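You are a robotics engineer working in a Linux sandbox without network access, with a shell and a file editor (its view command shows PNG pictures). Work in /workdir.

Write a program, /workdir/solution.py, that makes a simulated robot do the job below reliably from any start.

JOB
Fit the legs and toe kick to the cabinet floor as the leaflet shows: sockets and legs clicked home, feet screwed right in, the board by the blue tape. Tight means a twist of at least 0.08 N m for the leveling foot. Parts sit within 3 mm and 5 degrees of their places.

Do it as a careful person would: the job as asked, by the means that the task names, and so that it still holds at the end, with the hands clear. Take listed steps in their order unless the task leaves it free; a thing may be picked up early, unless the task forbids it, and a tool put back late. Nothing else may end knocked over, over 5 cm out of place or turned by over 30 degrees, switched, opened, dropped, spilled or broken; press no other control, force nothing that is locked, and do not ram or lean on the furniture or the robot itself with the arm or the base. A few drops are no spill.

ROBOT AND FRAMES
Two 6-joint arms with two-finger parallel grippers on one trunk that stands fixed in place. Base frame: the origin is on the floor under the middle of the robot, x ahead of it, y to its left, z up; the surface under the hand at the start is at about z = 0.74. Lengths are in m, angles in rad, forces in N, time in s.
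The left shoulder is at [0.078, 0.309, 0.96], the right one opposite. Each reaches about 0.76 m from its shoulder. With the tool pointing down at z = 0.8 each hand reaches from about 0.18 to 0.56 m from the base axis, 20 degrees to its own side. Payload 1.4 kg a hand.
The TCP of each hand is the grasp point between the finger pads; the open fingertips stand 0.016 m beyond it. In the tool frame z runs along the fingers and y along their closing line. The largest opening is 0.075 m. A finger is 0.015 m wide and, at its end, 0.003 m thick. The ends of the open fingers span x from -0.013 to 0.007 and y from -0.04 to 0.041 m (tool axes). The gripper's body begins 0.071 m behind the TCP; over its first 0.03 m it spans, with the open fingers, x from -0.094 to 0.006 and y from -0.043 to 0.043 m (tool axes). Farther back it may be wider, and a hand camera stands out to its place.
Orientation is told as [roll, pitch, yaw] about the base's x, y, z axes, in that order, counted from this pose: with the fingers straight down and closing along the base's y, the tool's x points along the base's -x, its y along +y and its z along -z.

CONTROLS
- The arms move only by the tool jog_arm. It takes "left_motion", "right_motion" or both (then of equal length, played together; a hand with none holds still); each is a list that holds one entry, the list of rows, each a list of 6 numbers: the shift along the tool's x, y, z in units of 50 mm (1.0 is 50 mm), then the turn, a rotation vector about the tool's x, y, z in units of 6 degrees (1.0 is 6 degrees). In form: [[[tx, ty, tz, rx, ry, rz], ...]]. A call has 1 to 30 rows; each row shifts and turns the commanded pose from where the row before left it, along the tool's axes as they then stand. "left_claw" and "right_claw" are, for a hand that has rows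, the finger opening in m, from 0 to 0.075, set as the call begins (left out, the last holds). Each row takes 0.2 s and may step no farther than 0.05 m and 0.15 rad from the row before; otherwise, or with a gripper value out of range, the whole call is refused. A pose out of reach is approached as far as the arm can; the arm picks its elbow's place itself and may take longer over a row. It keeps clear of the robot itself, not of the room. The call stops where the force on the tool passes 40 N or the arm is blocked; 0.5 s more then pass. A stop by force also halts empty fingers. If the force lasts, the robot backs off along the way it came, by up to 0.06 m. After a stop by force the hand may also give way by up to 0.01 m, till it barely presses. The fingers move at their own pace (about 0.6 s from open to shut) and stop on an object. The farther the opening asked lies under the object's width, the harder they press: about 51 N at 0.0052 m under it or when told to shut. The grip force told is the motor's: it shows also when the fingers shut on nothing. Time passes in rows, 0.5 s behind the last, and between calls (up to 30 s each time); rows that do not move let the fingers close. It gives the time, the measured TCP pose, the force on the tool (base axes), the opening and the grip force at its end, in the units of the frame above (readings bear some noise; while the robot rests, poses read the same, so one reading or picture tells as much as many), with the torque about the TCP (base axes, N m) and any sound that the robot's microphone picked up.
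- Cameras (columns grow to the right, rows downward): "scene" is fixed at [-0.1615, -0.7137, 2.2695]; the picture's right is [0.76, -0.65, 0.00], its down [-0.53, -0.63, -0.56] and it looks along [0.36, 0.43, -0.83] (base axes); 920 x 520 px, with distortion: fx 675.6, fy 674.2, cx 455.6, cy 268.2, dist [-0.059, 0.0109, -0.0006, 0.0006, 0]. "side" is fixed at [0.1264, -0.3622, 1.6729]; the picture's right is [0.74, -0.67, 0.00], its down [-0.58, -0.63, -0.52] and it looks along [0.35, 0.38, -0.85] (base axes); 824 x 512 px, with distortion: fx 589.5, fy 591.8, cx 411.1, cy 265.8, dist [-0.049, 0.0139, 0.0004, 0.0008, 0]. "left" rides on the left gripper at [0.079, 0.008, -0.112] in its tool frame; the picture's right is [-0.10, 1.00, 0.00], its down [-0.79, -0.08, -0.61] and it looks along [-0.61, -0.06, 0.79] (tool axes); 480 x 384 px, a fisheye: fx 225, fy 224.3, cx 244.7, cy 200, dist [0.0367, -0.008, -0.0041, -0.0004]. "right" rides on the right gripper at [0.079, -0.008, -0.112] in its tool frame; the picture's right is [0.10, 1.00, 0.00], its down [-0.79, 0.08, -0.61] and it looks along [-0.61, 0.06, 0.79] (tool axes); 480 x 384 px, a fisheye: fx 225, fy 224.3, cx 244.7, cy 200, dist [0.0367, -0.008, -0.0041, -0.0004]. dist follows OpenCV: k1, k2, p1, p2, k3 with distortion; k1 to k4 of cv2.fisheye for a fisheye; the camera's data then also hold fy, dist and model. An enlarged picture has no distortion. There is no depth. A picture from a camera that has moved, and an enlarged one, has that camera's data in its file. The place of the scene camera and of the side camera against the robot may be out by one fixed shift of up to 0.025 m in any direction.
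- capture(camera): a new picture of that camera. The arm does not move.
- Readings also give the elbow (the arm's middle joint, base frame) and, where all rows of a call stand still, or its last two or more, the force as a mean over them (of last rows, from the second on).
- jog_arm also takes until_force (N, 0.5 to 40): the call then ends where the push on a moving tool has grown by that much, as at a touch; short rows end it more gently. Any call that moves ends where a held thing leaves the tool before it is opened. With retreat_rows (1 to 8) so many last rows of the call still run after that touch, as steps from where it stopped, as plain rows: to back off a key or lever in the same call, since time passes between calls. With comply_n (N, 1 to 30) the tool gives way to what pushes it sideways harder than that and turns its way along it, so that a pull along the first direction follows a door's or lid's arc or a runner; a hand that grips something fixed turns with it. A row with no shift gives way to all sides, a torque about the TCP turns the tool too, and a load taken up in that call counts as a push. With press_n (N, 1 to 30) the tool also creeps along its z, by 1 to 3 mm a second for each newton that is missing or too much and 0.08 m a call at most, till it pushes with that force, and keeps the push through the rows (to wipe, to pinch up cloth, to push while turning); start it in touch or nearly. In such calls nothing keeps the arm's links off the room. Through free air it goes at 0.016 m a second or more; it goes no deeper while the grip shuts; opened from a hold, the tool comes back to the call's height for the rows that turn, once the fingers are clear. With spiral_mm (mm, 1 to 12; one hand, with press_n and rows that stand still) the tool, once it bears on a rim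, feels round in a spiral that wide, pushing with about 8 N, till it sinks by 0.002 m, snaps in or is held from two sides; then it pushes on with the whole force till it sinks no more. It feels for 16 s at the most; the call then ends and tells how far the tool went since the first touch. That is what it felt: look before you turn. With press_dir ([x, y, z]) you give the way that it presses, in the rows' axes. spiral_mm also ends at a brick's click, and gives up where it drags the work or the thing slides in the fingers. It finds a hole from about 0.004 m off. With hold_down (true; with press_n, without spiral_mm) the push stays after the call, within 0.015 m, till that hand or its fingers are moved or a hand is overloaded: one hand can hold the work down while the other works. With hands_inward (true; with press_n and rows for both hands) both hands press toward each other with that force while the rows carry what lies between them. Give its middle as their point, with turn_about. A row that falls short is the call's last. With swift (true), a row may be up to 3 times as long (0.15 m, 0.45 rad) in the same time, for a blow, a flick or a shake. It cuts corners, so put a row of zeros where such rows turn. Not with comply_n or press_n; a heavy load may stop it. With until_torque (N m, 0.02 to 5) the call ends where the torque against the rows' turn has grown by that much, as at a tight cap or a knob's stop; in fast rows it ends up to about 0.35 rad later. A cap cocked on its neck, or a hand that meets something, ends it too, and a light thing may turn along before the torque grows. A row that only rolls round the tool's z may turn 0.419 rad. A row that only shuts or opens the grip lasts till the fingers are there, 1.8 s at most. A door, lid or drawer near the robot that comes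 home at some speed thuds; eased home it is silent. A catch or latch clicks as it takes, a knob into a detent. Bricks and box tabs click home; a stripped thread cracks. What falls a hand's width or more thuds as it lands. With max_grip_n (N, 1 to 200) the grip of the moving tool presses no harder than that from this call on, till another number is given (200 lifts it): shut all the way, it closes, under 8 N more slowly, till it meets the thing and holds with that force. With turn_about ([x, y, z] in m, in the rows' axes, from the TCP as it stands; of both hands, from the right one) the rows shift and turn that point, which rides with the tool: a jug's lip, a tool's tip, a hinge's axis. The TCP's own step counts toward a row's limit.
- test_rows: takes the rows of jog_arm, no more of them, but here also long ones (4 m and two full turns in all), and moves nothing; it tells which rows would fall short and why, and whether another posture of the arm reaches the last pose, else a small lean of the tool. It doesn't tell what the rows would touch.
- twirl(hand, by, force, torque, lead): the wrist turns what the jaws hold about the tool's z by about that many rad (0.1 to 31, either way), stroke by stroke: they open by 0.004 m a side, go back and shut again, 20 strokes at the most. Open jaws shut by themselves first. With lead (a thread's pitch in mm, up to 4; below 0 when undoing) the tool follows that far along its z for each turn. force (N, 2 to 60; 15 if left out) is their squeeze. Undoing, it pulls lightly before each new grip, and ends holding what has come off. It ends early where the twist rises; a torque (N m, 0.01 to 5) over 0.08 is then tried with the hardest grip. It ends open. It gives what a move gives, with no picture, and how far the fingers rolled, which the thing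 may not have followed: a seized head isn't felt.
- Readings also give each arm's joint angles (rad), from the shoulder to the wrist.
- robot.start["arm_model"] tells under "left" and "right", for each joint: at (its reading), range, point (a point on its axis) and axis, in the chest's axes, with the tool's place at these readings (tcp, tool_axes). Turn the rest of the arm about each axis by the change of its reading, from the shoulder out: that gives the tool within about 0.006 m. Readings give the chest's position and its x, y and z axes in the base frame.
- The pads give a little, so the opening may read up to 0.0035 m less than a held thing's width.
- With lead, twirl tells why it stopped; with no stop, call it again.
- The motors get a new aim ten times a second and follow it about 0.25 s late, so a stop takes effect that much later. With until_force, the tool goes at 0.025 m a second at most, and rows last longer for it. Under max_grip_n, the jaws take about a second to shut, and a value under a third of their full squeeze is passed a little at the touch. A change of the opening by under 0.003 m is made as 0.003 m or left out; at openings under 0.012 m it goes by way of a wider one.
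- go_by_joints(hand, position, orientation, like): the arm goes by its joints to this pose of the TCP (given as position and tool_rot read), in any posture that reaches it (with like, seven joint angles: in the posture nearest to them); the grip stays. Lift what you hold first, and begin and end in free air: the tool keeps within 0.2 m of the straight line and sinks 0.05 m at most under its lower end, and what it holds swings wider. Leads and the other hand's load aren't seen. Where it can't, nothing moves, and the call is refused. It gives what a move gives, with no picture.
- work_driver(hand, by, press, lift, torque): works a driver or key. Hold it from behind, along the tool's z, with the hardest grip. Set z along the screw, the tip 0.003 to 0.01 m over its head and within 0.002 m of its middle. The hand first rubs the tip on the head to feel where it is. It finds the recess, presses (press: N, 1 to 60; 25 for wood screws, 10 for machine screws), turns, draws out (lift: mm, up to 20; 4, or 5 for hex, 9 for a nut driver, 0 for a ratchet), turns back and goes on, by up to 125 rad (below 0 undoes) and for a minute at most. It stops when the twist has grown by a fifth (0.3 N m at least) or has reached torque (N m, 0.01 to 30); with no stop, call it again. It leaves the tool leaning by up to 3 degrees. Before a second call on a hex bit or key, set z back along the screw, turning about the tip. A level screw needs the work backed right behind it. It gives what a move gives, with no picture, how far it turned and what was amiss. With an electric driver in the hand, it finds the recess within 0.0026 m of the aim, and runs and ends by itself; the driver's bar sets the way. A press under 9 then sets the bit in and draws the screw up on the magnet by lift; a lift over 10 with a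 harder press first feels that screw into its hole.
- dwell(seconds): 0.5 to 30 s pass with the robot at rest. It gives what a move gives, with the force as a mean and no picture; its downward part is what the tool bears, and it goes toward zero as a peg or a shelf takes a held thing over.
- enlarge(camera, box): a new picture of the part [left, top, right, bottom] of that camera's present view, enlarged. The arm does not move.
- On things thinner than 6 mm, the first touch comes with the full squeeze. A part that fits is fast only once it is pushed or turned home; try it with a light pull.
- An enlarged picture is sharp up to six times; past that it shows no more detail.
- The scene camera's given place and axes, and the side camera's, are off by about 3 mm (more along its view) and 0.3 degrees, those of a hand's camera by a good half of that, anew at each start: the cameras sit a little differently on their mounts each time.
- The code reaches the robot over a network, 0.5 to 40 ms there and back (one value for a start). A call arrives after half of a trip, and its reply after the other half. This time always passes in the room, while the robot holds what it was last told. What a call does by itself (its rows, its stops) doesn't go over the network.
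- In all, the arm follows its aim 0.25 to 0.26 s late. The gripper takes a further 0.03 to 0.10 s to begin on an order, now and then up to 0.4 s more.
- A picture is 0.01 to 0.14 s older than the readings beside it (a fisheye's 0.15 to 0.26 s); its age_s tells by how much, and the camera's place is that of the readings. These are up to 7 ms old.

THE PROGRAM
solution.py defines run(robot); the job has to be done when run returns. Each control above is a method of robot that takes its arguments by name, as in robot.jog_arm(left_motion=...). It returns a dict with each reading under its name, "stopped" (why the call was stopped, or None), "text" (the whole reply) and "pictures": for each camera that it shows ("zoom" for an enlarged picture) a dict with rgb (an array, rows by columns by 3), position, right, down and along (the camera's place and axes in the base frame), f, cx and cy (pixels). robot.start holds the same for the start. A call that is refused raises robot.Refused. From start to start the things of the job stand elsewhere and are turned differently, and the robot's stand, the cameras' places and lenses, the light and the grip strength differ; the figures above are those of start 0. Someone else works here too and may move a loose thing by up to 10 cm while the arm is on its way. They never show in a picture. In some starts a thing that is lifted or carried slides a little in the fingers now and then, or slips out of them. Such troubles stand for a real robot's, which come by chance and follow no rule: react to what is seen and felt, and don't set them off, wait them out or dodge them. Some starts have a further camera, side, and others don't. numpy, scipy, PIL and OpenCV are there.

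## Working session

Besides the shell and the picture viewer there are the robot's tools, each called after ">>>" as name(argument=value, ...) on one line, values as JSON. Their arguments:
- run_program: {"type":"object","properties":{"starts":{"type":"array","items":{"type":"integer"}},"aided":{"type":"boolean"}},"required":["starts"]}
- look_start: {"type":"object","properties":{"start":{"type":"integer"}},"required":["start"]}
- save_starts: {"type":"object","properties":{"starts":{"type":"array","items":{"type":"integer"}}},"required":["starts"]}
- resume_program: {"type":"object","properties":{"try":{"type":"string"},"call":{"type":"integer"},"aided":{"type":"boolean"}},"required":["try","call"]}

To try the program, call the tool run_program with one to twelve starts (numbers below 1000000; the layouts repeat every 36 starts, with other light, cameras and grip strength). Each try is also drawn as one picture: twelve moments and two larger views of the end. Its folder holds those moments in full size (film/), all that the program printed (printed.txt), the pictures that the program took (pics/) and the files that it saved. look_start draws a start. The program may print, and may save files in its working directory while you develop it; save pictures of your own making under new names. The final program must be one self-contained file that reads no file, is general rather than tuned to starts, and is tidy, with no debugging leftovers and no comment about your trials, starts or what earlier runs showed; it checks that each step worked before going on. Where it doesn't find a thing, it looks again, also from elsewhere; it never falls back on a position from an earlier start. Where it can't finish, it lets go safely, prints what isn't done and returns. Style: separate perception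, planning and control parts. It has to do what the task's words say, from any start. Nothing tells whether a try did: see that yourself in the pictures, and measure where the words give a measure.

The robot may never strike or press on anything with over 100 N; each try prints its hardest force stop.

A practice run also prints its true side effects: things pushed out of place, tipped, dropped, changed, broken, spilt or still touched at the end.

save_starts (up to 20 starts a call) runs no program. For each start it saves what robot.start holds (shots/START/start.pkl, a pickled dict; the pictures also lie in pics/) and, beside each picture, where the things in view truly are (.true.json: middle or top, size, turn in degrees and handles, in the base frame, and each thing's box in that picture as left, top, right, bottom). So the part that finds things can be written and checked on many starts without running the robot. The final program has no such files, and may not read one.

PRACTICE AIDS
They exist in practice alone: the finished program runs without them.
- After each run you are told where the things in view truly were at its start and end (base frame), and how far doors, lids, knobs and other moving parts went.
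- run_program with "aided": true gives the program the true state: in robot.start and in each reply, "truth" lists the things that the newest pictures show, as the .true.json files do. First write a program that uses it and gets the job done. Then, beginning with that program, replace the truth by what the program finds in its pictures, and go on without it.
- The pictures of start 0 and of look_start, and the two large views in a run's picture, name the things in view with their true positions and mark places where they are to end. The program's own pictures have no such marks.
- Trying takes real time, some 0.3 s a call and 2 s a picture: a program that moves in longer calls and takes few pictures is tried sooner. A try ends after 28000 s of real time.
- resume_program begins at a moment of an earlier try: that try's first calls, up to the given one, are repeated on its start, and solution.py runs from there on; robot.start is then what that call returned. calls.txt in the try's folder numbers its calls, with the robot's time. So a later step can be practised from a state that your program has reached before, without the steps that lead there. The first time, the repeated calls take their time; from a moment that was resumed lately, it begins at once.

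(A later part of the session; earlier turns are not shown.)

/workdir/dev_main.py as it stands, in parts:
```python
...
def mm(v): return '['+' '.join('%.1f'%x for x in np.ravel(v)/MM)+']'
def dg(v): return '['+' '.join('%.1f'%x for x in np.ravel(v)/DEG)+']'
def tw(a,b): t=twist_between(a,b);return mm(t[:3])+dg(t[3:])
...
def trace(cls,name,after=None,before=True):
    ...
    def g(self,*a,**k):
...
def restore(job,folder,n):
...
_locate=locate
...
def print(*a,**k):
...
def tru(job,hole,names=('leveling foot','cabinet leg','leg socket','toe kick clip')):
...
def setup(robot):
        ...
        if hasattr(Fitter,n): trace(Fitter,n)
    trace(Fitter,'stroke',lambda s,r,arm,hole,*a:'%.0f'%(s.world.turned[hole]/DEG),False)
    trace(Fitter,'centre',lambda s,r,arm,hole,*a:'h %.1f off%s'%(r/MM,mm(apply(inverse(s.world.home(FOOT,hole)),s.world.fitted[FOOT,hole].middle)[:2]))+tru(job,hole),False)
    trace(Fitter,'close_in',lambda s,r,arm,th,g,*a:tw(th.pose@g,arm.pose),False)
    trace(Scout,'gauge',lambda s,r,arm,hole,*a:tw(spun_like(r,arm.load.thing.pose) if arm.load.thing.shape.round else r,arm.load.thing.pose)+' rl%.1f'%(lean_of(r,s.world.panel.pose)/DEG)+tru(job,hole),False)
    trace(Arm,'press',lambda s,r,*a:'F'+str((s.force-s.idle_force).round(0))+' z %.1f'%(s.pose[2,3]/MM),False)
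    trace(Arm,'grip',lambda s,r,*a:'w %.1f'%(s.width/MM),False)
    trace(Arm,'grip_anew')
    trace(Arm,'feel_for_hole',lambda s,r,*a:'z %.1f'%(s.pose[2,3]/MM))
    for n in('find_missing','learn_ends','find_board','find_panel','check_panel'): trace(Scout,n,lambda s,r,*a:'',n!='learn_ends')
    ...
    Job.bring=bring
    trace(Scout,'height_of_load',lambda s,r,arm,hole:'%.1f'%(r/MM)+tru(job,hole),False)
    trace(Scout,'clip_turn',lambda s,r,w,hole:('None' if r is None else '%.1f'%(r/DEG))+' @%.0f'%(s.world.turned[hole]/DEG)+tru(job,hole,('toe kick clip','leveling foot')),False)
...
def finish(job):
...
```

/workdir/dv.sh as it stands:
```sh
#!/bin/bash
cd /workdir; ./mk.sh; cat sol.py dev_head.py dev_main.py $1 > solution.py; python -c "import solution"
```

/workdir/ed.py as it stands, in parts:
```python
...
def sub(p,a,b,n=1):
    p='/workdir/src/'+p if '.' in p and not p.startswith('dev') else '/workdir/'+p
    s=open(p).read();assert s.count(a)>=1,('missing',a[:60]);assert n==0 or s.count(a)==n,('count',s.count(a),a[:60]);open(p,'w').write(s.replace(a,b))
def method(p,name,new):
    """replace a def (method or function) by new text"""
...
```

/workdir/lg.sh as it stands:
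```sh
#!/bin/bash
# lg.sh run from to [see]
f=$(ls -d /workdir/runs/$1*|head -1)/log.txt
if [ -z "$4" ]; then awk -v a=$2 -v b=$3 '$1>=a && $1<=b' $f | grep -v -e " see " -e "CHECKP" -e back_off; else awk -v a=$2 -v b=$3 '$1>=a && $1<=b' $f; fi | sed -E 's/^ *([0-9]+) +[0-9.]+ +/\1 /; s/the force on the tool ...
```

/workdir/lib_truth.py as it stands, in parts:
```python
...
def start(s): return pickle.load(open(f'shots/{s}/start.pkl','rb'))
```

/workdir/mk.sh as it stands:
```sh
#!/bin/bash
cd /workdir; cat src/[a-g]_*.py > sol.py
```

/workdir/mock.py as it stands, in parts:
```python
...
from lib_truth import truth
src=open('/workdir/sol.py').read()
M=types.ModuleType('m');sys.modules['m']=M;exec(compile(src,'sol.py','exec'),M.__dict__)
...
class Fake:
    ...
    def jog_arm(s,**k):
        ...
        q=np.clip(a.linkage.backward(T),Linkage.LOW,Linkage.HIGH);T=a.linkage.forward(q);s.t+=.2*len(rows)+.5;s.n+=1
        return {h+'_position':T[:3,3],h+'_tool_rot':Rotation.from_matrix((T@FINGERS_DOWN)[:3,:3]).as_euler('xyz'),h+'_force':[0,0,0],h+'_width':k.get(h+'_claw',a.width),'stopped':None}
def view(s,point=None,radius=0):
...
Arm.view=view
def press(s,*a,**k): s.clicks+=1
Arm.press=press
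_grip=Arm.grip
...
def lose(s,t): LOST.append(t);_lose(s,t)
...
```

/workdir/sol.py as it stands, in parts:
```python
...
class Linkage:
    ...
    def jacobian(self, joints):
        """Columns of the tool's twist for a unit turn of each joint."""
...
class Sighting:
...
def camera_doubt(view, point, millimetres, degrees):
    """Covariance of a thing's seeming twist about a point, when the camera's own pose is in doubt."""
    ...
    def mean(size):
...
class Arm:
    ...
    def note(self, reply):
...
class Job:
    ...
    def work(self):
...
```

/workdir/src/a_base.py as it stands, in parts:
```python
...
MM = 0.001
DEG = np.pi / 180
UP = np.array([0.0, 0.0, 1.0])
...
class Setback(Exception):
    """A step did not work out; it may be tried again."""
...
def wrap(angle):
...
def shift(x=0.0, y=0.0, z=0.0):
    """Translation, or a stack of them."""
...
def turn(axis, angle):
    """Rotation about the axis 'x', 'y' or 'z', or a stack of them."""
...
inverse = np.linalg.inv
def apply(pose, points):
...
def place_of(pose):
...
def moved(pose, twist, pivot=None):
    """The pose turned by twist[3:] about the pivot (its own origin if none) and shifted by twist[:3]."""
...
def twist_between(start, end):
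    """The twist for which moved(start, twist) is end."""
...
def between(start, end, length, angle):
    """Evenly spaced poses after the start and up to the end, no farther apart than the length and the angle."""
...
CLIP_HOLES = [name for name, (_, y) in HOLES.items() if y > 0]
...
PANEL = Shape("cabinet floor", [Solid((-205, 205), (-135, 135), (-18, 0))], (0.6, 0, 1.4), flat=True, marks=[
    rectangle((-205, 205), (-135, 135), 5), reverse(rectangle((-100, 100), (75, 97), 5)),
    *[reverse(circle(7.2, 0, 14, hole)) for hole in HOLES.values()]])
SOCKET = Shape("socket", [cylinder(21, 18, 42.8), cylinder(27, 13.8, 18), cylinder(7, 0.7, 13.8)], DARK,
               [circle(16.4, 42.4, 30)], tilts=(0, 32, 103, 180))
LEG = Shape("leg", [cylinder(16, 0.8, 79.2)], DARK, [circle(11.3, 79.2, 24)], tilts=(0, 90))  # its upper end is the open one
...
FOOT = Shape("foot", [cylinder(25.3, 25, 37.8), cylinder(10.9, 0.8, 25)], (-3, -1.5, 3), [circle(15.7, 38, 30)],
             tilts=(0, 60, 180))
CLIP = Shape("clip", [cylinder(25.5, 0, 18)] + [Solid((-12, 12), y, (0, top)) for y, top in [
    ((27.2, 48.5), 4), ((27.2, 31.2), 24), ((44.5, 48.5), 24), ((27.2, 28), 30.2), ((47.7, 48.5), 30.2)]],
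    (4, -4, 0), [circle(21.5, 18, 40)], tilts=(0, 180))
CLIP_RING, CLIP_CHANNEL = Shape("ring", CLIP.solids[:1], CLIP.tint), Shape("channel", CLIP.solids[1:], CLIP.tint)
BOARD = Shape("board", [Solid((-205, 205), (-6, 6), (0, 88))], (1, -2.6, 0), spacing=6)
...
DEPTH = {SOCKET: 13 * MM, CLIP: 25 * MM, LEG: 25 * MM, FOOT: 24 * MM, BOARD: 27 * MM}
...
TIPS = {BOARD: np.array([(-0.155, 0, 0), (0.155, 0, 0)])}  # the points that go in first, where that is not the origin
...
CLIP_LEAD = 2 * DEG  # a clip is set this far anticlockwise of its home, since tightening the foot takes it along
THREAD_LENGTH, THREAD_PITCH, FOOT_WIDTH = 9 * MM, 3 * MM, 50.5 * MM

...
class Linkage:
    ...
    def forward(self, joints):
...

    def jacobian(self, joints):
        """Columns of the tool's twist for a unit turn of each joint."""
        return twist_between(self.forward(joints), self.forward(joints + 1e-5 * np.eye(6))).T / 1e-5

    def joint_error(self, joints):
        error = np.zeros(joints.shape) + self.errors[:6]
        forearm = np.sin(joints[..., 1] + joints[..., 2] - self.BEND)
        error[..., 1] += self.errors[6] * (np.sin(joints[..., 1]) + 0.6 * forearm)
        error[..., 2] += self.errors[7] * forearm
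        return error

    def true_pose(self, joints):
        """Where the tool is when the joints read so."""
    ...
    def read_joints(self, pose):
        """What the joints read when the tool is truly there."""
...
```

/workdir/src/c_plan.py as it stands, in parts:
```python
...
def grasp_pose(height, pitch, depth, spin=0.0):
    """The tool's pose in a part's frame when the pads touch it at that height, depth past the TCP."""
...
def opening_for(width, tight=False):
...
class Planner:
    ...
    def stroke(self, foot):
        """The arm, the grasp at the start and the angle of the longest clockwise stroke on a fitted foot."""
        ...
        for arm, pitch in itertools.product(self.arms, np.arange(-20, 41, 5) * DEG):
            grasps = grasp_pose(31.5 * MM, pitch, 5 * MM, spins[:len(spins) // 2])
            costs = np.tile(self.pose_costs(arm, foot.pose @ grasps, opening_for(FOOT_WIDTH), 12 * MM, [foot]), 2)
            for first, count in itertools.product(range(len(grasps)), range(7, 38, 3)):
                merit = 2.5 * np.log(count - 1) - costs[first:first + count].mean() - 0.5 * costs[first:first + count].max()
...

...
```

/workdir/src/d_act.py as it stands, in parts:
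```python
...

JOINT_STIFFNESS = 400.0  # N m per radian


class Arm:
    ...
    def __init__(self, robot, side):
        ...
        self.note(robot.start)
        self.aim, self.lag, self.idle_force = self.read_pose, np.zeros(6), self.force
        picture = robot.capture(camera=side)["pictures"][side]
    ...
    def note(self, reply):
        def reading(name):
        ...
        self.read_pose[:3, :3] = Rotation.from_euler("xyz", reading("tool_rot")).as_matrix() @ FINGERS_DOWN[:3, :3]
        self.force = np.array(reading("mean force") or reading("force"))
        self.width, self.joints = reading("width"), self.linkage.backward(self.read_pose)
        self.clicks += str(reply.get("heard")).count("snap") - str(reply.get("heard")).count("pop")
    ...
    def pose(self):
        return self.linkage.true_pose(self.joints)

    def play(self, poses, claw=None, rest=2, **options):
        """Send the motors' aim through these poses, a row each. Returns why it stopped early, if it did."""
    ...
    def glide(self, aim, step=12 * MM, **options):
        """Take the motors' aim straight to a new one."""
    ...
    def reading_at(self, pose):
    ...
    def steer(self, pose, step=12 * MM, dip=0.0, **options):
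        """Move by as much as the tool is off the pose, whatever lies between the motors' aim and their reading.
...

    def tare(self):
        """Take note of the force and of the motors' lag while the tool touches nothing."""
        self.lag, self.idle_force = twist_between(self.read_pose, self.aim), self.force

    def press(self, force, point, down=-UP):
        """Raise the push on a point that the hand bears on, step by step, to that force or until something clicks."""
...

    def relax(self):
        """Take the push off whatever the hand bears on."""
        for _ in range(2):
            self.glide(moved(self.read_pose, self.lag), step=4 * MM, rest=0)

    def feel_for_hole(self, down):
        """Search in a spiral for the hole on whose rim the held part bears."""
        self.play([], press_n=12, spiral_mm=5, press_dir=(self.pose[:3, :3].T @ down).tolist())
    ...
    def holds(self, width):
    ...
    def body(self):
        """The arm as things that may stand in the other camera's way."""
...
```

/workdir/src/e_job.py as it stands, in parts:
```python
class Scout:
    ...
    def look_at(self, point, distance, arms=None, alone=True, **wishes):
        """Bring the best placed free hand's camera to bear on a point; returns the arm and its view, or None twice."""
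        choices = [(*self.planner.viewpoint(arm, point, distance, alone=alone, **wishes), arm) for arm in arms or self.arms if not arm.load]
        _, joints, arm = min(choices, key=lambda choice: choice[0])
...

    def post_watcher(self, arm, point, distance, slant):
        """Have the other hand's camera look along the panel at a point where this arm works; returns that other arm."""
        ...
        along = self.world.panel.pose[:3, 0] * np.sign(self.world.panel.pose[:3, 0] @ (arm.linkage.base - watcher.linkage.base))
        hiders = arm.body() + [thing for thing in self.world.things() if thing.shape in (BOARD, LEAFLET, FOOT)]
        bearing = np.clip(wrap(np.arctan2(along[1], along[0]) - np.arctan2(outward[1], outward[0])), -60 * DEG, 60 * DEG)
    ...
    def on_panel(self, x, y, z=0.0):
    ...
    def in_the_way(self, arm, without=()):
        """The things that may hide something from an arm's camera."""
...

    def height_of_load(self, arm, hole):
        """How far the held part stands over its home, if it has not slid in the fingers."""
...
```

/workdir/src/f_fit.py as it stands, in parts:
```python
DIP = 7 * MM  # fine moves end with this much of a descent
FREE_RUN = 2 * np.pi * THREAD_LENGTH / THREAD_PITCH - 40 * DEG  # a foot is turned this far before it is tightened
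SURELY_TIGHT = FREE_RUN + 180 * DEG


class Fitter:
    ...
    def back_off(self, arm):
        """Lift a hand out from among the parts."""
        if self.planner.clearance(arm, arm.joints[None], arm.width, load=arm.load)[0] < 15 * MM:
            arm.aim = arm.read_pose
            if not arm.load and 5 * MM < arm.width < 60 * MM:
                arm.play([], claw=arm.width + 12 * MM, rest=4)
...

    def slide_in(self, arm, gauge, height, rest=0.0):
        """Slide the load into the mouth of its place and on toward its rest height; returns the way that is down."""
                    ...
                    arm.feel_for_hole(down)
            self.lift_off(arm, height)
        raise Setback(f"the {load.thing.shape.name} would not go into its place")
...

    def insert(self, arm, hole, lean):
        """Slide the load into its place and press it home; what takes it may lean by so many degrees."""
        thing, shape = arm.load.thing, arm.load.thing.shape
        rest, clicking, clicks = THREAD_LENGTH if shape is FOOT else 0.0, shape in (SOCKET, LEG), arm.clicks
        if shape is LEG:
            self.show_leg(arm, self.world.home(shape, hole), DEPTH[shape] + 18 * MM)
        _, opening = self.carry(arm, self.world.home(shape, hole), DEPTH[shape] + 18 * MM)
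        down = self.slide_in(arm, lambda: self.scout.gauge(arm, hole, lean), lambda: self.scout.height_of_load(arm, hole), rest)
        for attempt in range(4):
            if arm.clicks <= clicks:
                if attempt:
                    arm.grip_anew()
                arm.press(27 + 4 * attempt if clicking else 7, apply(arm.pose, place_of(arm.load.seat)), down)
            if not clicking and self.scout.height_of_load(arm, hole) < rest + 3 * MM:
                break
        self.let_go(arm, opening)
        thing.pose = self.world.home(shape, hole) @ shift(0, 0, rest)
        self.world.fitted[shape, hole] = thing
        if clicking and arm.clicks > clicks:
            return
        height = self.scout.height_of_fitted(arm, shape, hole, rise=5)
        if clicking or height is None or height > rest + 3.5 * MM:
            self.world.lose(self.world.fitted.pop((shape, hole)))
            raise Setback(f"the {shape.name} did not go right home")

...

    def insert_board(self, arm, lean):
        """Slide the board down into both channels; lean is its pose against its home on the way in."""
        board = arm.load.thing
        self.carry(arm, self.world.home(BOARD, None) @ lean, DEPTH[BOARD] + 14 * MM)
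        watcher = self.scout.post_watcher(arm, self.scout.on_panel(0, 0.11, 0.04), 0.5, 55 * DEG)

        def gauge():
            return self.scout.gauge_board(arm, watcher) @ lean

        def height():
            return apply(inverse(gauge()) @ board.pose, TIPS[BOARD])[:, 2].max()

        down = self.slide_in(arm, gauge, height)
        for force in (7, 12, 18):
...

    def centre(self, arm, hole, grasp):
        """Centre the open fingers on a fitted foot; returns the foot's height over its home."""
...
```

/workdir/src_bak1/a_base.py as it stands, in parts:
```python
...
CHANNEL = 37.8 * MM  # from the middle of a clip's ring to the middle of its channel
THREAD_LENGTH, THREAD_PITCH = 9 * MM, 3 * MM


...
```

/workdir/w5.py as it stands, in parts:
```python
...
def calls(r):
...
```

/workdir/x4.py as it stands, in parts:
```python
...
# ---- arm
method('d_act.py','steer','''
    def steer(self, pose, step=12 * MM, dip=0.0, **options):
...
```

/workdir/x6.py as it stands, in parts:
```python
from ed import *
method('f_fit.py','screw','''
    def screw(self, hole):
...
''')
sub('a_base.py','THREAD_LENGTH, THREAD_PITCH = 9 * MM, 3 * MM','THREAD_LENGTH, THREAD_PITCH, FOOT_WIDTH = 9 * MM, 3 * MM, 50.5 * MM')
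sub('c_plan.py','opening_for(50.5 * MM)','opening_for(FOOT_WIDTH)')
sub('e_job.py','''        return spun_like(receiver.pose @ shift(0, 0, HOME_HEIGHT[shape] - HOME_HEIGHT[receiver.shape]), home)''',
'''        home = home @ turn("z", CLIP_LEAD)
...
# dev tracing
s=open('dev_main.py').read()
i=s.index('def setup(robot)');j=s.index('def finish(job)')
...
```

```bash
cd /workdir; cat > y1.py <<'E'
from w5 import *
R=[]
for r in ('027_start0','027_start4','027_start5','027_start25','026_start0','026_start4','026_start5','026_start25'):
    last={}
    for c in calls(r):
        rep=c['rep'];s=c['side']
        J=c['L'].jacobian(c['q']);w=np.r_[rep.get(s+'_mean force') or rep[s+'_force'],rep[s+'_wrist_torque']]
        v=np.r_[c['a1']-c['q'],-J.T@w];p=last.get(s);last[s]=(v,rep['stopped'],c['a1'],w)
        if p is None or rep['stopped'] or p[1] or c['fn']!='glide' or np.abs(p[2]-c['a0']).max()>1e-4 or rep.get('heard'): continue
        if np.linalg.norm((w-p[3])[:3])>4: R.append(v-p[0])
R=np.array(R);print(len(R))
for j in range(6):
    x,y=R[:,j],R[:,6+j];print(j,'K %.0f'%(x@y/(x@x)),'inv %.0f'%(y@y/(x@y)),'corr %.2f'%np.corrcoef(x,y)[0,1],'sdx mrad',(x.std()*1e3).round(1),'sdy',y.std().round(2))
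X=R[:,:6];Y=R[:,6:]
print((np.linalg.lstsq(Y,X,rcond=None)[0].T*1e3).round(1))
E
OMP_NUM_THREADS=1 python y1.py
```

```text
414
0 K 108 inv 1103 corr 0.28 sdx mrad 1.9 sdy 0.65
1 K 164 inv 357 corr 0.68 sdx mrad 12.2 sdy 2.94
2 K -4 inv -3795 corr -0.03 sdx mrad 15.1 sdy 1.96
3 K 11 inv 65 corr 0.41 sdx mrad 31.7 sdy 0.85
4 K 14 inv 21 corr 0.79 sdx mrad 17.2 sdy 0.29
5 K 6 inv 27 corr 0.49 sdx mrad 11.2 sdy 0.15
[[  1.    0.1  -0.2   0.3   2.1  -0.8]
 [ -0.8   2.7   1.1  -4.5   1.4   6.5]
 [  0.2   0.    0.4  -2.6  -0.1 -11.2]
 [ -1.4  12.3 -18.2  25.8   1.1  32.4]
 [  5.6   0.3  -0.1   1.3  46.4  17.6]
 [ -0.7   1.6  -2.8   1.6   4.5  35.7]]
```

```bash
cd /workdir; cat > y1.py <<'E'
from w5 import *
k=0
for r in ('027_start0','027_start4','027_start5','027_start25','026_start0','026_start4'):
    C=calls(r);base=None
    for i,c in enumerate(C):
        rep=c['rep'];s=c['side']
        J=c['L'].jacobian(c['q']);w=np.r_[rep[s+'_force'],rep[s+'_wrist_torque']]
        v=np.r_[c['a1']-c['q'],-J.T@w]
        if rep['stopped'] or c['fn']!='glide' or base is None: base=v;continue
        if w[2]>20 and not rep.get('heard') and k<26:
            k+=1;d=v-base;print(r[4:],c['n'],(d[:6]*1e3).round(0),d[6:].round(2),'K',(d[6:]/d[:6]).round(0),'bend%.2f'%(c['q'][2]-.24))
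E
OMP_NUM_THREADS=1 python y1.py
```

```text
start0 186 [ -0. -25.  -1.  18.   3.   0.] [-0.05  5.98  2.13 -0.2   0.26 -0.05] K [  109.  -240. -1423.   -12.    93.  -236.] bend2.18
start0 485 [  -8.   13.    7.  -77. -141.  -51.] [-2.23  8.01  3.22 -0.86 -1.83 -0.39] K [285. 602. 430.  11.  13.   8.] bend1.52
start0 496 [ -6.  17.  11. -52. -44. -30.] [-2.01  6.74  3.03 -0.7  -0.41 -0.43] K [313. 388. 274.  13.   9.  15.] bend1.51
start0 497 [ -6.  19.  11. -58. -52. -35.] [-2.3   7.56  3.09 -1.   -0.48 -0.52] K [386. 395. 291.  17.   9.  15.] bend1.51
start0 498 [ -7.  19.  11. -68. -63. -45.] [-1.56  6.32  2.17 -1.03 -0.6  -0.4 ] K [223. 330. 205.  15.   9.   9.] bend1.51
start0 499 [ -7.  17.  16. -82. -72. -59.] [-3.06  7.7   2.49 -1.1  -0.9  -0.63] K [418. 449. 157.  13.  12.  11.] bend1.51
start0 500 [ -7.  17.  18. -88. -79. -64.] [-2.3   6.28  1.77 -1.23 -1.11 -0.46] K [328. 368. 101.  14.  14.   7.] bend1.50
start0 501 [ -8.  23.   8. -79. -89. -58.] [-2.67  8.01  3.16 -1.07 -1.18 -0.54] K [347. 351. 375.  14.  13.   9.] bend1.51
start4 364 [  9.  22.  -7. -33. 113.  11.] [ 2.72  7.04  3.11 -0.57  1.5   0.22] K [ 287.  315. -459.   18.   13.   20.] bend1.44
start4 365 [  9.  25.  -4. -43. 114.  20.] [ 3.2   7.32  3.23 -0.53  1.37  0.24] K [ 351.  292. -787.   12.   12.   12.] bend1.44
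start4 366 [  9.  28.  -3. -45. 118.  25.] [ 2.74  8.5   3.39 -0.62  1.46  0.3 ] K [  312.   304. -1051.    14.    12.    12.] bend1.44
start4 367 [  8.  28.  -4. -49. 121.  27.] [ 2.92  9.1   4.02 -0.62  1.74  0.32] K [ 363.  321. -903.   13.   14.   12.] bend1.44
start4 368 [  7.  30.  -3. -52. 122.  29.] [ 2.56  8.73  3.47 -0.7   1.57  0.36] K [  367.   294. -1205.    13.    13.    12.] bend1.44
start4 369 [  8.  30.  -3. -54. 127.  37.] [ 2.6   9.4   3.76 -0.73  1.74  0.43] K [  308.   316. -1206.    14.    14.    12.] bend1.44
start4 379 [  2.  23.   5. -28.  38.  27.] [ 2.33  6.17  2.98 -0.32  0.56  0.38] K [1318.  263.  572.   11.   15.   14.] bend1.44
start4 380 [  4.  23.   8. -42.  48.  44.] [ 2.09  7.44  3.47 -0.56  0.38  0.5 ] K [558. 323. 416.  13.   8.  12.] bend1.44
start4 381 [  2.  28.   7. -43.  51.  43.] [ 2.26  8.62  4.6  -0.41  0.38  0.5 ] K [1046.  304.  617.   10.    7.   12.] bend1.44
start4 382 [  5.  31.  -3. -39.  66.  44.] [ 2.23  8.6   3.59 -0.68  0.69  0.65] K [  482.   274. -1110.    17.    10.    15.] bend1.45
start4 383 [  5.  28.   2. -51.  70.  54.] [ 2.03  8.79  3.86 -0.66  0.78  0.62] K [ 424.  316. 1648.   13.   11.   12.] bend1.44
start4 384 [  4.  28.   2. -54.  75.  56.] [ 1.48  8.95  3.76 -0.78  0.78  0.7 ] K [ 421.  322. 1667.   14.   10.   12.] bend1.44
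start4 385 [  2.  30.   1. -52.  76.  55.] [ 2.05  8.75  3.92 -0.65  0.73  0.65] K [ 830.  295. 3029.   12.   10.   12.] bend1.44
start4 386 [  1.  30.   4. -58.  76.  57.] [ 1.99  9.21  4.5  -0.66  0.84  0.54] K [1401.  311. 1151.   11.   11.    9.] bend1.44
start4 387 [  1.  30.   4. -61.  80.  61.] [ 1.67  9.19  4.28 -0.74  0.88  0.6 ] K [1155.  304. 1053.   12.   11.   10.] bend1.44
start4 397 [  2.  23.   2. -31.  35.  24.] [ 0.46  6.61  2.54 -0.88  0.45  0.41] K [ 222.  283. 1348.   28.   13.   17.] bend1.43
start4 398 [  2.  17.  14. -60.  41.  48.] [ 0.55  7.34  2.39 -1.03  0.5   0.59] K [264. 436. 166.  17.  12.  12.] bend1.42
start4 399 [  2.  20.  13. -59.  44.  46.] [-0.64  6.49  1.12 -1.49  0.89  0.55] K [-271.  322.   83.   25.   20.   12.] bend1.42
```

```bash
cd /workdir; cat > y1.py <<'E'
from w5 import *
R=[];S=[]
for r in ('027_start0','027_start4','027_start5','027_start25','026_start0','026_start4','026_start5','026_start25','025_start0','025_start5','025_start25','025_start3'):
    try: C=calls(r)
    except Exception as e: continue
    for c in C:
        rep=c['rep'];s=c['side']
        J=c['L'].jacobian(c['q']);w=np.r_[rep[s+'_force'],rep[s+'_wrist_torque']]
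        v=np.r_[c['a1']-c['q'],-J.T@w]
        if rep['stopped']:
            if 'block' in rep['stopped']: print(r,c['n'],rep['stopped'][:90],(v[:6]*1e3).round(0),v[6:].round(1),w[:3])
            continue
        if c['q'][2]>.24+.9 : R.append(v)
R=np.array(R);print(len(R))
for j in range(6):
    x,y=R[:,j]*1e3,R[:,6+j];e=[-200,-100,-60,-40,-25,-15,-10,-6,-3,0,3,6,10,15,25,40,60,100,200]
    print(j,' '.join('%.0f:%.2f(%d)'%(x[m].mean(),np.median(y[m]),m.sum()) for a,b in zip(e,e[1:]) for m in [(x>=a)&(x<b)] if m.sum()>2))
E
OMP_NUM_THREADS=1 python y1.py
```

```text
027_start0 504 stopped in row 7 (left hand): the arm was blocked (forearm on something outside); the comm [ -5.  30. -28.  17. -25.  16.] [-0.5  0.9  0.9  0.1 -0.5 -0. ] [ 2.2 -1.5  1.6]
027_start0 517 stopped in row 3 (left hand): the arm was blocked (forearm on something outside); the comm [ -4.  49.  20. -89. -26. -14.] [ 0.2  1.5  0.2 -0.7 -0.7  0. ] [0.6 0.6 5.7]
027_start0 530 stopped in row 2 (left hand): the arm was blocked (forearm on something outside); the comm [ -3.  51.   7. -66. -27.  -1.] [ 0.1  1.5  0.3 -0.6 -0.7  0. ] [0.6 0.2 5.4]
027_start4 418 stopped in row 3 (left hand): the arm was blocked (forearm on something outside); the comm [  4.  59.  25. -62.  32.  16.] [-0.8  1.4  0.3 -0.5  0.7 -0. ] [-0.7 -2.5  4.7]
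027_start25 454 stopped in row 11 (left hand): the arm was blocked; the commanded pose is now the measured [ 18. 103. -53.  -7. -48. -66.] [-0.1  0.2  0.1 -0.1  0.1 -0. ] [0.7 0.1 0.5]
027_start25 459 stopped in row 1 (left hand): the arm was blocked (forearm on something outside); the comm [-54.  10.  83. -52.  31. -45.] [-1.3  1.5 -2.2 -1.4 -1.   0.8] [-9.  -7.6 10.1]
027_start25 460 stopped in row 1 (left hand): the arm was blocked (forearm on something outside); the comm [-76. -91. 172.  28.  37. -65.] [-1.2  1.  -1.  -0.5 -0.5  0.7] [-5.6 -5.3  5.3]
1840
0 -12:-0.03(17) -8:-0.11(51) -4:-0.05(152) -1:-0.03(563) 1:0.00(692) 4:0.04(274) 7:0.02(71) 12:-0.17(8) 19:0.02(10)
1 -30:0.01(3) -19:0.06(26) -12:0.06(58) -8:0.04(98) -4:0.04(183) -1:0.12(232) 2:0.12(305) 4:0.22(249) 8:1.68(250) 12:3.66(215) 19:4.32(169) 30:6.79(42) 50:0.63(7)
2 -29:0.48(33) -20:0.53(42) -12:0.07(43) -8:0.01(87) -4:0.06(134) -1:0.15(250) 2:0.27(379) 4:0.39(317) 8:0.91(283) 12:0.75(178) 19:0.61(79) 28:1.00(7)
3 -71:-1.03(23) -50:-1.10(38) -32:-0.42(45) -20:-0.16(108) -12:0.00(170) -8:-0.00(218) -5:-0.03(248) -1:0.00(243) 1:0.03(236) 4:0.04(164) 8:0.06(111) 12:0.15(70) 19:0.32(67) 32:0.47(37) 47:0.83(18) 78:1.23(17) 145:1.96(20)
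4 -131:-1.67(15) -78:-0.97(9) -50:-0.51(11) -32:-0.27(7) -18:-0.10(25) -13:-0.11(38) -8:-0.03(96) -4:-0.00(223) -1:0.00(399) 1:0.02(383) 4:0.03(235) 8:0.04(144) 12:0.12(74) 20:0.27(67) 32:0.40(59) 48:0.58(33) 73:1.01(16) 112:1.51(6)
5 -44:-0.30(33) -34:-0.19(65) -21:-0.08(26) -12:-0.02(42) -8:-0.02(184) -4:-0.02(258) -1:-0.01(336) 1:-0.01(364) 4:0.01(213) 8:0.01(161) 12:0.02(88) 18:0.02(31) 31:0.33(18) 50:0.55(16) 70:0.75(5)
```

```bash
cd /workdir; for r in 026_start0 026_start4 026_start5 026_start25 027_start0 027_start4 027_start5 027_start25; do echo == $r $(grep -c " insert " runs/$r/log.txt); ./lg.sh $r 0 3000 | grep -B2 -A3 "feel_for_hole$" | grep -v "feel_for_hole$" | cut -c1-120 | head -14; done
```

```text
== 026_start0 0
== 026_start4 0
== 026_start5 0
== 026_start25 0
== 027_start0 12
150 !force 
151 hgt > 11.6 T:s(-1 -4 21 t1 y-9)
152 feel_for_hole > z 789.5
153 hgt > 1.3 T:s(1 1 11 t2 y-8)
155 ! | snap [[-1.7, -1.0, 19.9]]
== 027_start4 12
== 027_start5 11
324 !force 
325 hgt > 25.1 T:c(1 11 20 t0 y1) l(2 0 67 t1 y169) s(1 -1 9 t0 y-48)
326 ! 3 (left hand): it sank and bears again, or is held from two | None 
326 feel_for_hole > z 837.6
327 hgt > 0.2 T:c(1 10 20 t0 y0) l(0 -1 47 t1 y169) s(1 -1 9 t0 y-48)
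== 027_start25 10
109 !force 
110 hgt > 8.0 T:s(0 -1 17 t0 y-70)
111 feel_for_hole > z 787.3
112 hgt > 2.5 T:s(0 -1 12 t2 y-70)
114 ! | snap [[-0.2, -2.1, 19.9]]
--
354 !force 
355 hgt > 25.2 T:c(1 13 20 t0 y2) l(-1 2 68 t3 y-80) s(0 2 9 t0 y-12)
356 ! 3 (left hand): it sank and bears again, or is held from two | None 
356 feel_for_hole > z 839.2
357 hgt > 5.6 T:c(-1 13 21 t5 y2) l(-2 6 49 t8 y-80) s(-1 1 11 t5 y-11)
```

```bash
cd /workdir; cp -r src src_bak2; cat > /tmp/e.py <<'E'
import sys;sys.path.insert(0,'/workdir')
from ed import *
method('a_base.py','jacobian','''
    def jacobian(self, joints):
        """Columns of the tool's twist for a unit turn of each joint."""
        return twist_between(self.forward(joints), self.forward(joints + 1e-5 * np.eye(6))).T / 1e-5

    def torques(self, joints, push, point):
        """The joints' torques with which the hand pushes so at a point of its tool frame."""
        places = place_of(self.true_pose(joints + 1e-5 * np.eye(7, 6)) @ shift(*point))
        return (places[:6] - places[6]) @ push / 1e-5
''')
sub('d_act.py','JOINT_STIFFNESS = 400.0  # N m per radian\n','''# Radians by which each joint gives under a newton metre: in its motor, and in its link, where no reading shows it.
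MOTOR_GIVE = 1 / np.array([400, 350, 350, 13, 13, 13])
LINK_GIVE = np.array([1, 1, 1, 0, 0, 0]) / 1000
''')
sub('d_act.py','self.aim, self.lag, self.idle_force = self.read_pose, np.zeros(6), self.force','self.aim, self.lag, self.bend = self.read_pose, np.zeros(6), np.zeros(6)')
sub('d_act.py','''        self.force = np.array(reading("mean force") or reading("force"))
''','''        self.force, self.torque = np.array(reading("mean force") or reading("force")), np.array(reading("wrist_torque"))
''')
sub('d_act.py','return self.linkage.true_pose(self.joints)\n','return self.linkage.true_pose(self.joints - self.bend)\n')
method('d_act.py','tare','''
    def tare(self):
        """Take note of the motors' lag while the tool touches nothing."""
        self.lag = twist_between(self.read_pose, self.aim)
''')
method('d_act.py','press','''
    def bear(self, poses, pushes, point, lags, **options):
        """Lead the hand through poses while it pushes with a point of its tool frame: the aim leads by as much as the joints give."""
        aims = []
        for pose, push, lag in zip(poses, pushes, lags):
            joints = self.linkage.read_joints(pose)
            torques = self.linkage.torques(joints, push, point)
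            self.bend = LINK_GIVE * torques
            aims.append(moved(self.linkage.forward(joints + MOTOR_GIVE * torques + self.bend), lag))
        return self.play(between(self.aim, aims[0], (3 + np.linalg.norm(pushes[0]) / 5) * MM, 4 * DEG) + aims[1:], **options)
''')
method('d_act.py','relax','''
    def relax(self):
        """Take the push off whatever the hand bears on."""
        for _ in range(2):
            aim, self.bend = moved(self.linkage.forward(self.joints - self.bend), self.lag), np.zeros(6)
            self.glide(aim, step=8 * MM, rest=0)
''')
method('d_act.py','feel_for_hole','')
method('d_act.py','grip_anew','')
open('/workdir/src/d_act.py','a').write('''

class Plunge:
    """A hand's straight way down from where it is. It pushes with a point that is given in its tool frame."""

    def __init__(self, arm, point, down=-UP):
        arm.tare()
        self.arm, self.point, self.down, self.start = arm, point, down, arm.pose

    @property
    def depth(self):
        return (apply(self.arm.pose, self.point) - apply(self.start, self.point)) @ self.down

    def go(self, depth, force=0.0, asides=np.zeros((1, 3)), **options):
        """Go to a depth and push on from there; shifts to the side come with the push that it takes to slide."""
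        poses = shift(*(depth * self.down + asides).T) @ self.start
        return self.arm.bear(poses, force * (self.down + asides / (6 * MM)), self.point, [self.arm.lag] * len(poses), **options)

    def press(self, force):
        """Raise the push step by step, to that force or until something clicks."""
        clicks = self.arm.clicks
        for push in np.minimum(np.arange(5, force + 10, 5), force):
            if self.arm.clicks > clicks or self.go(self.depth, push):
                return

    def wiggle(self, force, radius):
        """Circle under a push, so that a part that bears on a rim or is wedged finds its way in."""
        share = np.linspace(0, 1, 22)[:, None]
        asides = radius * np.sin(np.pi * share) ** 0.7 * np.c_[np.cos(5 * np.pi * share), np.sin(5 * np.pi * share), 0 * share]
        self.go(self.depth, force, asides)
        self.go(self.depth, force)


class Crank:
    """A hand's clockwise swing round the axis of a foot's home, which is true to its camera's view at a few angles."""

    def __init__(self, arm, home, grasp, sweep, height):
        arm.tare()
        self.arm, self.home, self.grasp, self.sweep = arm, home, grasp, sweep
        self.point = apply(inverse(grasp), FOOT_GRIP * UP)
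        self.angle, self.height, self.push = 0.0, height, 0.0
        self.marks = np.linspace(0, sweep, 2 + int(sweep / (45 * DEG)))
        self.lags = np.tile(arm.lag, (len(self.marks), 1))

    def tool(self, home, angle, height):
        return home @ shift(0, 0, height) @ turn("z", -angle) @ self.grasp

    def swing(self, angle, height=None, **options):
        """Swing to an angle, and to the grasp on a foot that stands that high over its home."""
        count, height = 2 + int(abs(angle - self.angle) / (8 * DEG)), self.height if height is None else height
        angles, heights = np.linspace((self.angle, self.height), (angle, height), count).T
        lags = np.stack([np.interp(angles, self.marks, column) for column in self.lags.T], -1)
        self.angle, self.height = angle, height
        if self.arm.bear(self.tool(self.home, angles, heights), [-self.push * UP] * count, self.point, lags, **options):
            raise Setback("the hand was stopped while it turned a foot")

    def miss(self, home):
        """The twist by which the hand is off its place round a home that its camera shows there."""
        return twist_between(self.arm.read_pose, self.arm.reading_at(self.tool(home, self.angle, self.height)))

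    def rehearse(self, see_home):
        """Swing with open fingers, and learn at each mark how the aim must differ from the plan."""
        for index, mark in [*enumerate(self.marks)][1:] + [(0, 0.0)]:
            self.swing(mark)
            self.lags[slice(index, None) if index else 0] += self.miss(see_home())

    def grip(self, push):
        """Grip the foot and bear down on it."""
        self.arm.grip(14 + 1.5 * push)
        if not self.arm.holds(FOOT_WIDTH):
            raise Setback("the fingers missed the foot")
        self.push = push

    def let_go(self):
        if self.push > 4:
            self.push = 0.0
            self.swing(self.angle, rest=0)
        self.push = 0.0
        self.swing(self.angle, claw=opening_for(FOOT_WIDTH), rest=2)
''')
sub('a_base.py','THREAD_LENGTH, THREAD_PITCH, FOOT_WIDTH = 9 * MM, 3 * MM, 50.5 * MM','''THREAD_LENGTH, THREAD_PITCH = 9 * MM, 3 * MM
FOOT_WIDTH, FOOT_GRIP = 50.5 * MM, 31.5 * MM  # of the rim by which a foot is turned, and its height on the foot''')
sub('c_plan.py','grasp_pose(31.5 * MM, pitch','grasp_pose(FOOT_GRIP, pitch')
sub('c_plan.py','range(7, 38, 3)','range(7, 26, 3)')

F='f_fit.py'
sub(F,'''FREE_RUN = 2 * np.pi * THREAD_LENGTH / THREAD_PITCH - 40 * DEG  # a foot is turned this far before it is tightened
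SURELY_TIGHT = FREE_RUN + 180 * DEG
''','''FULL_TURN = 2 * np.pi * THREAD_LENGTH / THREAD_PITCH  # takes a foot to the end of its thread
FREE_RUN, SURELY_TIGHT = FULL_TURN - 45 * DEG, FULL_TURN + 90 * DEG
TIGHTENING_PUSH = 10.0  # raises the friction of a socket, which is all that a foot is tightened against
''')
sub(F,'''            arm.aim = arm.read_pose
            if not arm.load''','''            if not arm.load''')
sub(F,'''        """Lift a hand out from among the parts."""
''','''        """Lift a hand out from among the parts."""
        arm.relax()
''')
method(F,'slide_in','''
    def slide_in(self, arm, gauge, rest=0.0):
        """Slide the load into the mouth of its place and on toward its rest height.

        Returns the plunge, and its depth at which the load is to rest.
        """
        load, shape = arm.load, arm.load.thing.shape
        for _ in range(4):
            home = self.line_up(arm, gauge)
            height = apply(inverse(home) @ load.thing.pose, TIPS.get(shape, np.zeros((1, 3))))[:, 2].mean()
            plunge, mouth = Plunge(arm, place_of(load.seat) * (shape is not BOARD), -home[:3, 2]), height - DEPTH[shape]
            plunge.go(mouth + 8 * MM)
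            if plunge.depth < mouth + 5 * MM:
                plunge.wiggle(5, 2.5 * MM)
                plunge.go(mouth + 9 * MM)
            self.check_hold(arm)
            if plunge.depth > mouth + 5 * MM:
                plunge.go(height - rest + 1 * MM, until_force=7)
                return plunge, height - rest
            plunge.go(mouth - 9 * MM)
        raise Setback(f"the {shape.name} would not go into its place")

    @staticmethod
    def press_home(plunge, force, done):
        """Press until done; in between, let the hand give way to whatever wedges the load."""
        for attempt in range(3):
            if not done():
                if attempt:
                    plunge.arm.relax()
                    plunge.start = shift(*-plunge.depth * plunge.down) @ plunge.arm.pose
                    plunge.wiggle(min(force, 12), 1.5 * MM)
                plunge.press(force + 3 * attempt)
''')
method(F,'lift_off','')
method(F,'insert','''
    def insert(self, arm, hole, lean):
        """Slide the load into its place and press it home; what takes it may lean by so many degrees."""
        thing, shape = arm.load.thing, arm.load.thing.shape
        rest, clicking, clicks = THREAD_LENGTH if shape is FOOT else 0.0, shape in (SOCKET, LEG), arm.clicks
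        if shape is LEG:
            self.show_leg(arm, self.world.home(shape, hole), DEPTH[shape] + 18 * MM)
        _, opening = self.carry(arm, self.world.home(shape, hole), DEPTH[shape] + 18 * MM)
        plunge, bottom = self.slide_in(arm, lambda: self.scout.gauge(arm, hole, lean), rest)
        if clicking:
            self.press_home(plunge, 32, lambda: arm.clicks > clicks)
        else:
            plunge.press(5)
            self.press_home(plunge, 7, lambda: plunge.depth > bottom - 2 * MM)
        self.let_go(arm, opening)
        thing.pose = self.world.home(shape, hole) @ shift(0, 0, rest)
        self.world.fitted[shape, hole] = thing
        if clicking and arm.clicks > clicks:
            return
        height = self.scout.height_of_fitted(arm, shape, hole, rise=5)
        if clicking or height is None or height > rest + 3.5 * MM:
            self.world.lose(self.world.fitted.pop((shape, hole)))
            raise Setback(f"the {shape.name} did not go right home")
''')
method(F,'insert_board','''
    def insert_board(self, arm, lean):
        """Slide the board down into both channels; lean is its pose against its home on the way in."""
        board = arm.load.thing
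        self.carry(arm, self.world.home(BOARD, None) @ lean, DEPTH[BOARD] + 14 * MM)
        watcher = self.scout.post_watcher(arm, self.scout.on_panel(0, 0.11, 0.04), 0.5, 55 * DEG)
        plunge, bottom = self.slide_in(arm, lambda: self.scout.gauge_board(arm, watcher) @ lean)
        plunge.press(8)
        self.press_home(plunge, 14, lambda: plunge.depth > bottom - 1.5 * MM)
        self.scout.gauge_board(arm, watcher)
        self.let_go(arm, 30 * MM)
        self.world.fitted[BOARD, None] = board
''')
s=open('/workdir/src/'+F).read();i=s.index('    def centre(self');open('/workdir/src/'+F,'w').write(s[:i]+'''    def stroke(self, crank, hole, steps, push):
        """Grip a foot, turn it clockwise by each of the steps under a push, let go and swing the hand back."""
        first = crank.angle
        crank.grip(push)
        for step in steps:
            self.world.turned[hole] += step
            crank.swing(crank.angle + step, max(crank.height - step * THREAD_PITCH / (2 * np.pi), 0), rest=0)
        crank.let_go()
        crank.swing(first)

    def watch_crank(self, crank, hole):
        """Check that the open hand is still round the foot's home, and that the foot sinks as it should."""
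        height = self.foot_height(crank.arm, hole)
        if np.linalg.norm(crank.miss(self.world.home(FOOT, hole))[:3]) > 4 * MM:
            raise Setback("the hand has strayed from the foot")
        if abs(height - crank.height) > 3 * MM:
            self.world.turned[hole] = np.clip(FULL_TURN * (1 - (height - 1 * MM) / THREAD_LENGTH), 0, FREE_RUN)
            raise Setback("the foot does not follow its thread")

    def screw(self, hole):
        """Screw a foot in until it sinks no more and turns its leg along, against the friction of the pressed socket."""
        foot, turned = self.world.fitted[FOOT, hole], self.world.turned
        height = THREAD_LENGTH * max(1 - turned[hole] / FULL_TURN, 0)
        foot.pose = self.world.home(FOOT, hole) @ shift(0, 0, THREAD_LENGTH / 2)
        arm, grasp, sweep = self.planner.stroke(foot)
        foot.pose = self.world.home(FOOT, hole) @ shift(0, 0, height)
        self.close_in(arm, foot, grasp, opening_for(FOOT_WIDTH), lambda: self.foot_height(arm, hole))
        crank = Crank(arm, self.world.home(FOOT, hole), grasp, sweep, height)
        for _ in range(2):
            crank.rehearse(lambda: self.scout.sight_panel(arm, arm.view()) and self.world.home(FOOT, hole))
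        while turned[hole] < FREE_RUN - 1 * DEG:
            self.stroke(crank, hole, [min(sweep, FREE_RUN - turned[hole])], 2.0)
            self.watch_crank(crank, hole)
        if hole in CLIP_HOLES:
            self.tighten_with_clip(crank, hole)
        while hole not in CLIP_HOLES and turned[hole] < SURELY_TIGHT - 1 * DEG:
            self.stroke(crank, hole, [min(sweep, SURELY_TIGHT - turned[hole])], TIGHTENING_PUSH)
        self.watch_crank(crank, hole)
        arm.steer(self.over(arm, arm.pose, foot), 8 * MM)

    def tighten_with_clip(self, crank, hole):
        """Turn a foot on in small steps until its leg's clip is seen to follow.

        If that leaves the clip past its home, it is taken on round, for turning back would loosen the foot.
        """
        channel, span = apply(self.world.home(CLIP, hole), CLIP_CHANNEL.middle), 24 * DEG
        yaws, tight = [], False

        def next_step():
            """How far to turn on; None if the clip is hidden."""
            nonlocal tight
            yaw = self.scout.clip_turn(watcher, hole)
            if yaw is None:
                return 30 * DEG if tight and 70 * DEG < yaws[-1] % (2 * np.pi) - (self.world.turned[hole] - seen_at[0]) else None
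            yaws.append(yaw)
            seen_at[0] = self.world.turned[hole]
            followed = wrap(np.median(yaws[:5]) - np.array(yaws[-2:]))
            tight |= followed[0] > 1.2 * DEG and followed[-1] > 2.5 * DEG or self.world.turned[hole] > SURELY_TIGHT + np.pi
            if not tight:
                return (0.2 if followed[-1] > 2.5 * DEG else 1.5 if followed[-1] > 1.2 * DEG else 3.5) * DEG
            left = yaw % (2 * np.pi)
            return 0.0 if abs(yaw) < 4.5 * DEG else max(left - 14 * DEG, 0.7 * left)

        def steps():
            room = span
            while room > 1 * DEG and (step := next_step()):
                yield min(room, step)
                room -= step

        seen_at = [0.0]
        for first in np.array([0, 0.5, 1, 0.25, 0.75]) * (crank.sweep - span):
            crank.swing(first + span)
            swept = crank.arm.body()
            crank.swing(first)
            watcher = self.scout.post_watcher(crank.arm, channel, 0.38, 50 * DEG, swept)
            for _ in range(25):
                step = next_step()
                if step is None:
                    break
                if not step:
                    return
                self.stroke(crank, hole, steps(), TIGHTENING_PUSH)
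        raise Setback("the clip does not come round to its place")
''')
E_='e_job.py'
sub(E_,'def post_watcher(self, arm, point, distance, slant):','def post_watcher(self, arm, point, distance, slant, hiders=()):')
sub(E_,'hiders = arm.body() + [thing','hiders = [*hiders, *arm.body()] + [thing')
method(E_,'height_of_load','')
E
python /tmp/e.py; cat > /tmp/e2.py <<'E'
import sys;sys.path.insert(0,'/workdir')
from ed import *
D='dev_main.py'
s=open('/workdir/'+D).read().split('\n')
s=[l for l in s if not any(k in l for k in ("trace(Fitter,'centre'","trace(Arm,'press'","trace(Arm,'grip_anew')","trace(Arm,'feel_for_hole'","trace(Scout,'height_of_load'","trace(Fitter,'stroke'"))]
i=[k for k,l in enumerate(s) if "trace(Fitter,'close_in'" in l][0]
s[i:i]='''    trace(Fitter,'stroke',lambda s,r,c,hole,*a:'%.0f'%(s.world.turned[hole]/DEG),False)
    trace(Fitter,'foot_height',lambda s,r,arm,hole,*a:'h %.1f off%s'%(r/MM,mm(apply(inverse(s.world.home(FOOT,hole)),s.world.fitted[FOOT,hole].middle)[:2]))+tru(job,hole),False)
    trace(Crank,'miss',lambda s,r,*a:'@%.0f '%(s.angle/DEG)+mm(r[:3])+dg(r[3:]),False)
    trace(Crank,'swing',lambda s,r,*a:s.push and '@%.0f F%s T%s'%(s.angle/DEG,s.arm.force.round(0),s.arm.torque),False)
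    def after_go(s,r,depth,force=0,*a):
        t='%.1f/%.0fN%s d %.1f off%s F%s T%s'%(depth/MM,force,' wig' if a else '',s.depth/MM,tw(shift(*s.depth*s.down)@s.start@shift(*s.point),s.arm.pose@shift(*s.point)),s.arm.force.round(0),s.arm.torque)
        if G.get('flex') and force>=10:
            v=s.arm.view();W=job.world;g=W.panel.pose;x=_locate(v,PANEL,g,camera_doubt(v,place_of(g),5,1.5),job.scout.in_the_way(s.arm))
            true=g@inverse(x.pose)@s.arm.linkage.true_pose(s.arm.joints);t+=' cam'+tw(s.arm.pose,true)
            G.setdefault('FLEX',[]).append((s.arm.side,s.arm.linkage.errors.copy(),s.arm.joints,true,s.arm.force,s.arm.torque,force,x.match,s.point));pickle.dump(G['FLEX'],open('flex.pkl','wb'))
        return t
    trace(Plunge,'go',after_go,False)'''.split('\n')
open('/workdir/'+D,'w').write('\n'.join(s))
m=open('/workdir/mock.py').read()
m=m.replace("def press(s,*a,**k): s.clicks+=1\nArm.press=press","def press(s,*a,**k): s.arm.clicks+=1\nPlunge.press=press").replace("h+'_force':[0,0,0],","h+'_force':[0,0,0],h+'_wrist_torque':[0,0,0],")
open('/workdir/mock.py','w').write(m)
E
python /tmp/e2.py; ./mk.sh; python mock.py "[0,5,4]" 1
```

```text
0 fit 15 n501 t1120 Sl28 Sl10 Sl10 Sl28 Cr20 Cr0^ Cl10 Ll36 Ll59 Ll60 RAKE-legl40/70 RAKE-legl40/70 Ll50 Fr28 (r30/120) Fl20 (l10/120) Fr0 (r0/120) Fr55 (l0/120) Bl x-0 p20 sk24 ln3 32s
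5 fit 15 n514 t1141 Sl28 Sl0 Sl10 Sl28 Cr20 Cr50^ Cl10 Ll60 Ll60 Ll0_ Ll55 Ll15_ Ll55 Fr28 (r30/105) Fl36 (l10/120) Fr0 (r0/120) Fr55 (l0/120) Bl x-0 p20 sk28 ln3 41s
4 fit 15 n502 t1110 Sl0 Sl0 Sl0 Sl10 Cr0 Cr20^ Cl0 Ll36 Ll55 Ll60 Ll0_ Ll50 Fl10 (l10/120) Fl20 (l0/120) Fr0 (l0/120) Fr55 (l0/120) Bl x0 p10 sk4 ln0 31s
```

```bash
cd /workdir; grep CHECKPOINT runs/027_start0/log.txt | sed -n 7,16p; grep CHECKPOINT runs/027_start25/log.txt | sed -n 7,14p; cat > dev_r.py <<'E'
@guarded
def run(robot):
    job=setup(robot)
    key=round(robot.start['clock'],1)
    folder,n=min(RESUME,key=lambda r:abs(r[2]-key))[:2]
    restore(job,'/workdir/runs/'+folder,n);G['spy'].n+=n
    for a in job.arms: a.note(robot.start)
    try:
        G['verbose']=1;G['flex']=FLEX
        job.TRIES=3
        STEP(job)
    finally: finish(job)
E
cat > dev_x.py <<'E'
RESUME=[('027_start5',513,687.8)]
FLEX=False
def STEP(job): job.work()
E
cat dev_x.py dev_r.py > dev_y.py; ./dv.sh dev_y.py
```

```text
 228  324.8 CHECKPOINT clip left tape-side
 246  353.2 CHECKPOINT clip left tape-side
 289  402.3 CHECKPOINT leg right tape-side
 328  454.5 CHECKPOINT leg left tape-side
 364  505.8 CHECKPOINT leg right plain
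 397  556.0 CHECKPOINT leg left plain
 406  581.1 CHECKPOINT leg left plain
 420  611.7 CHECKPOINT leg left plain
 437  647.5 CHECKPOINT leg left plain
 445  669.5 CHECKPOINT leg left plain
 253  343.1 CHECKPOINT clip left tape-side
 283  385.0 CHECKPOINT leg right tape-side
 328  440.9 CHECKPOINT leg left tape-side
 416  575.1 CHECKPOINT leg left tape-side
 466  669.6 CHECKPOINT leg left tape-side
 512  727.3 CHECKPOINT leg left tape-side
 522  747.3 CHECKPOINT end
```

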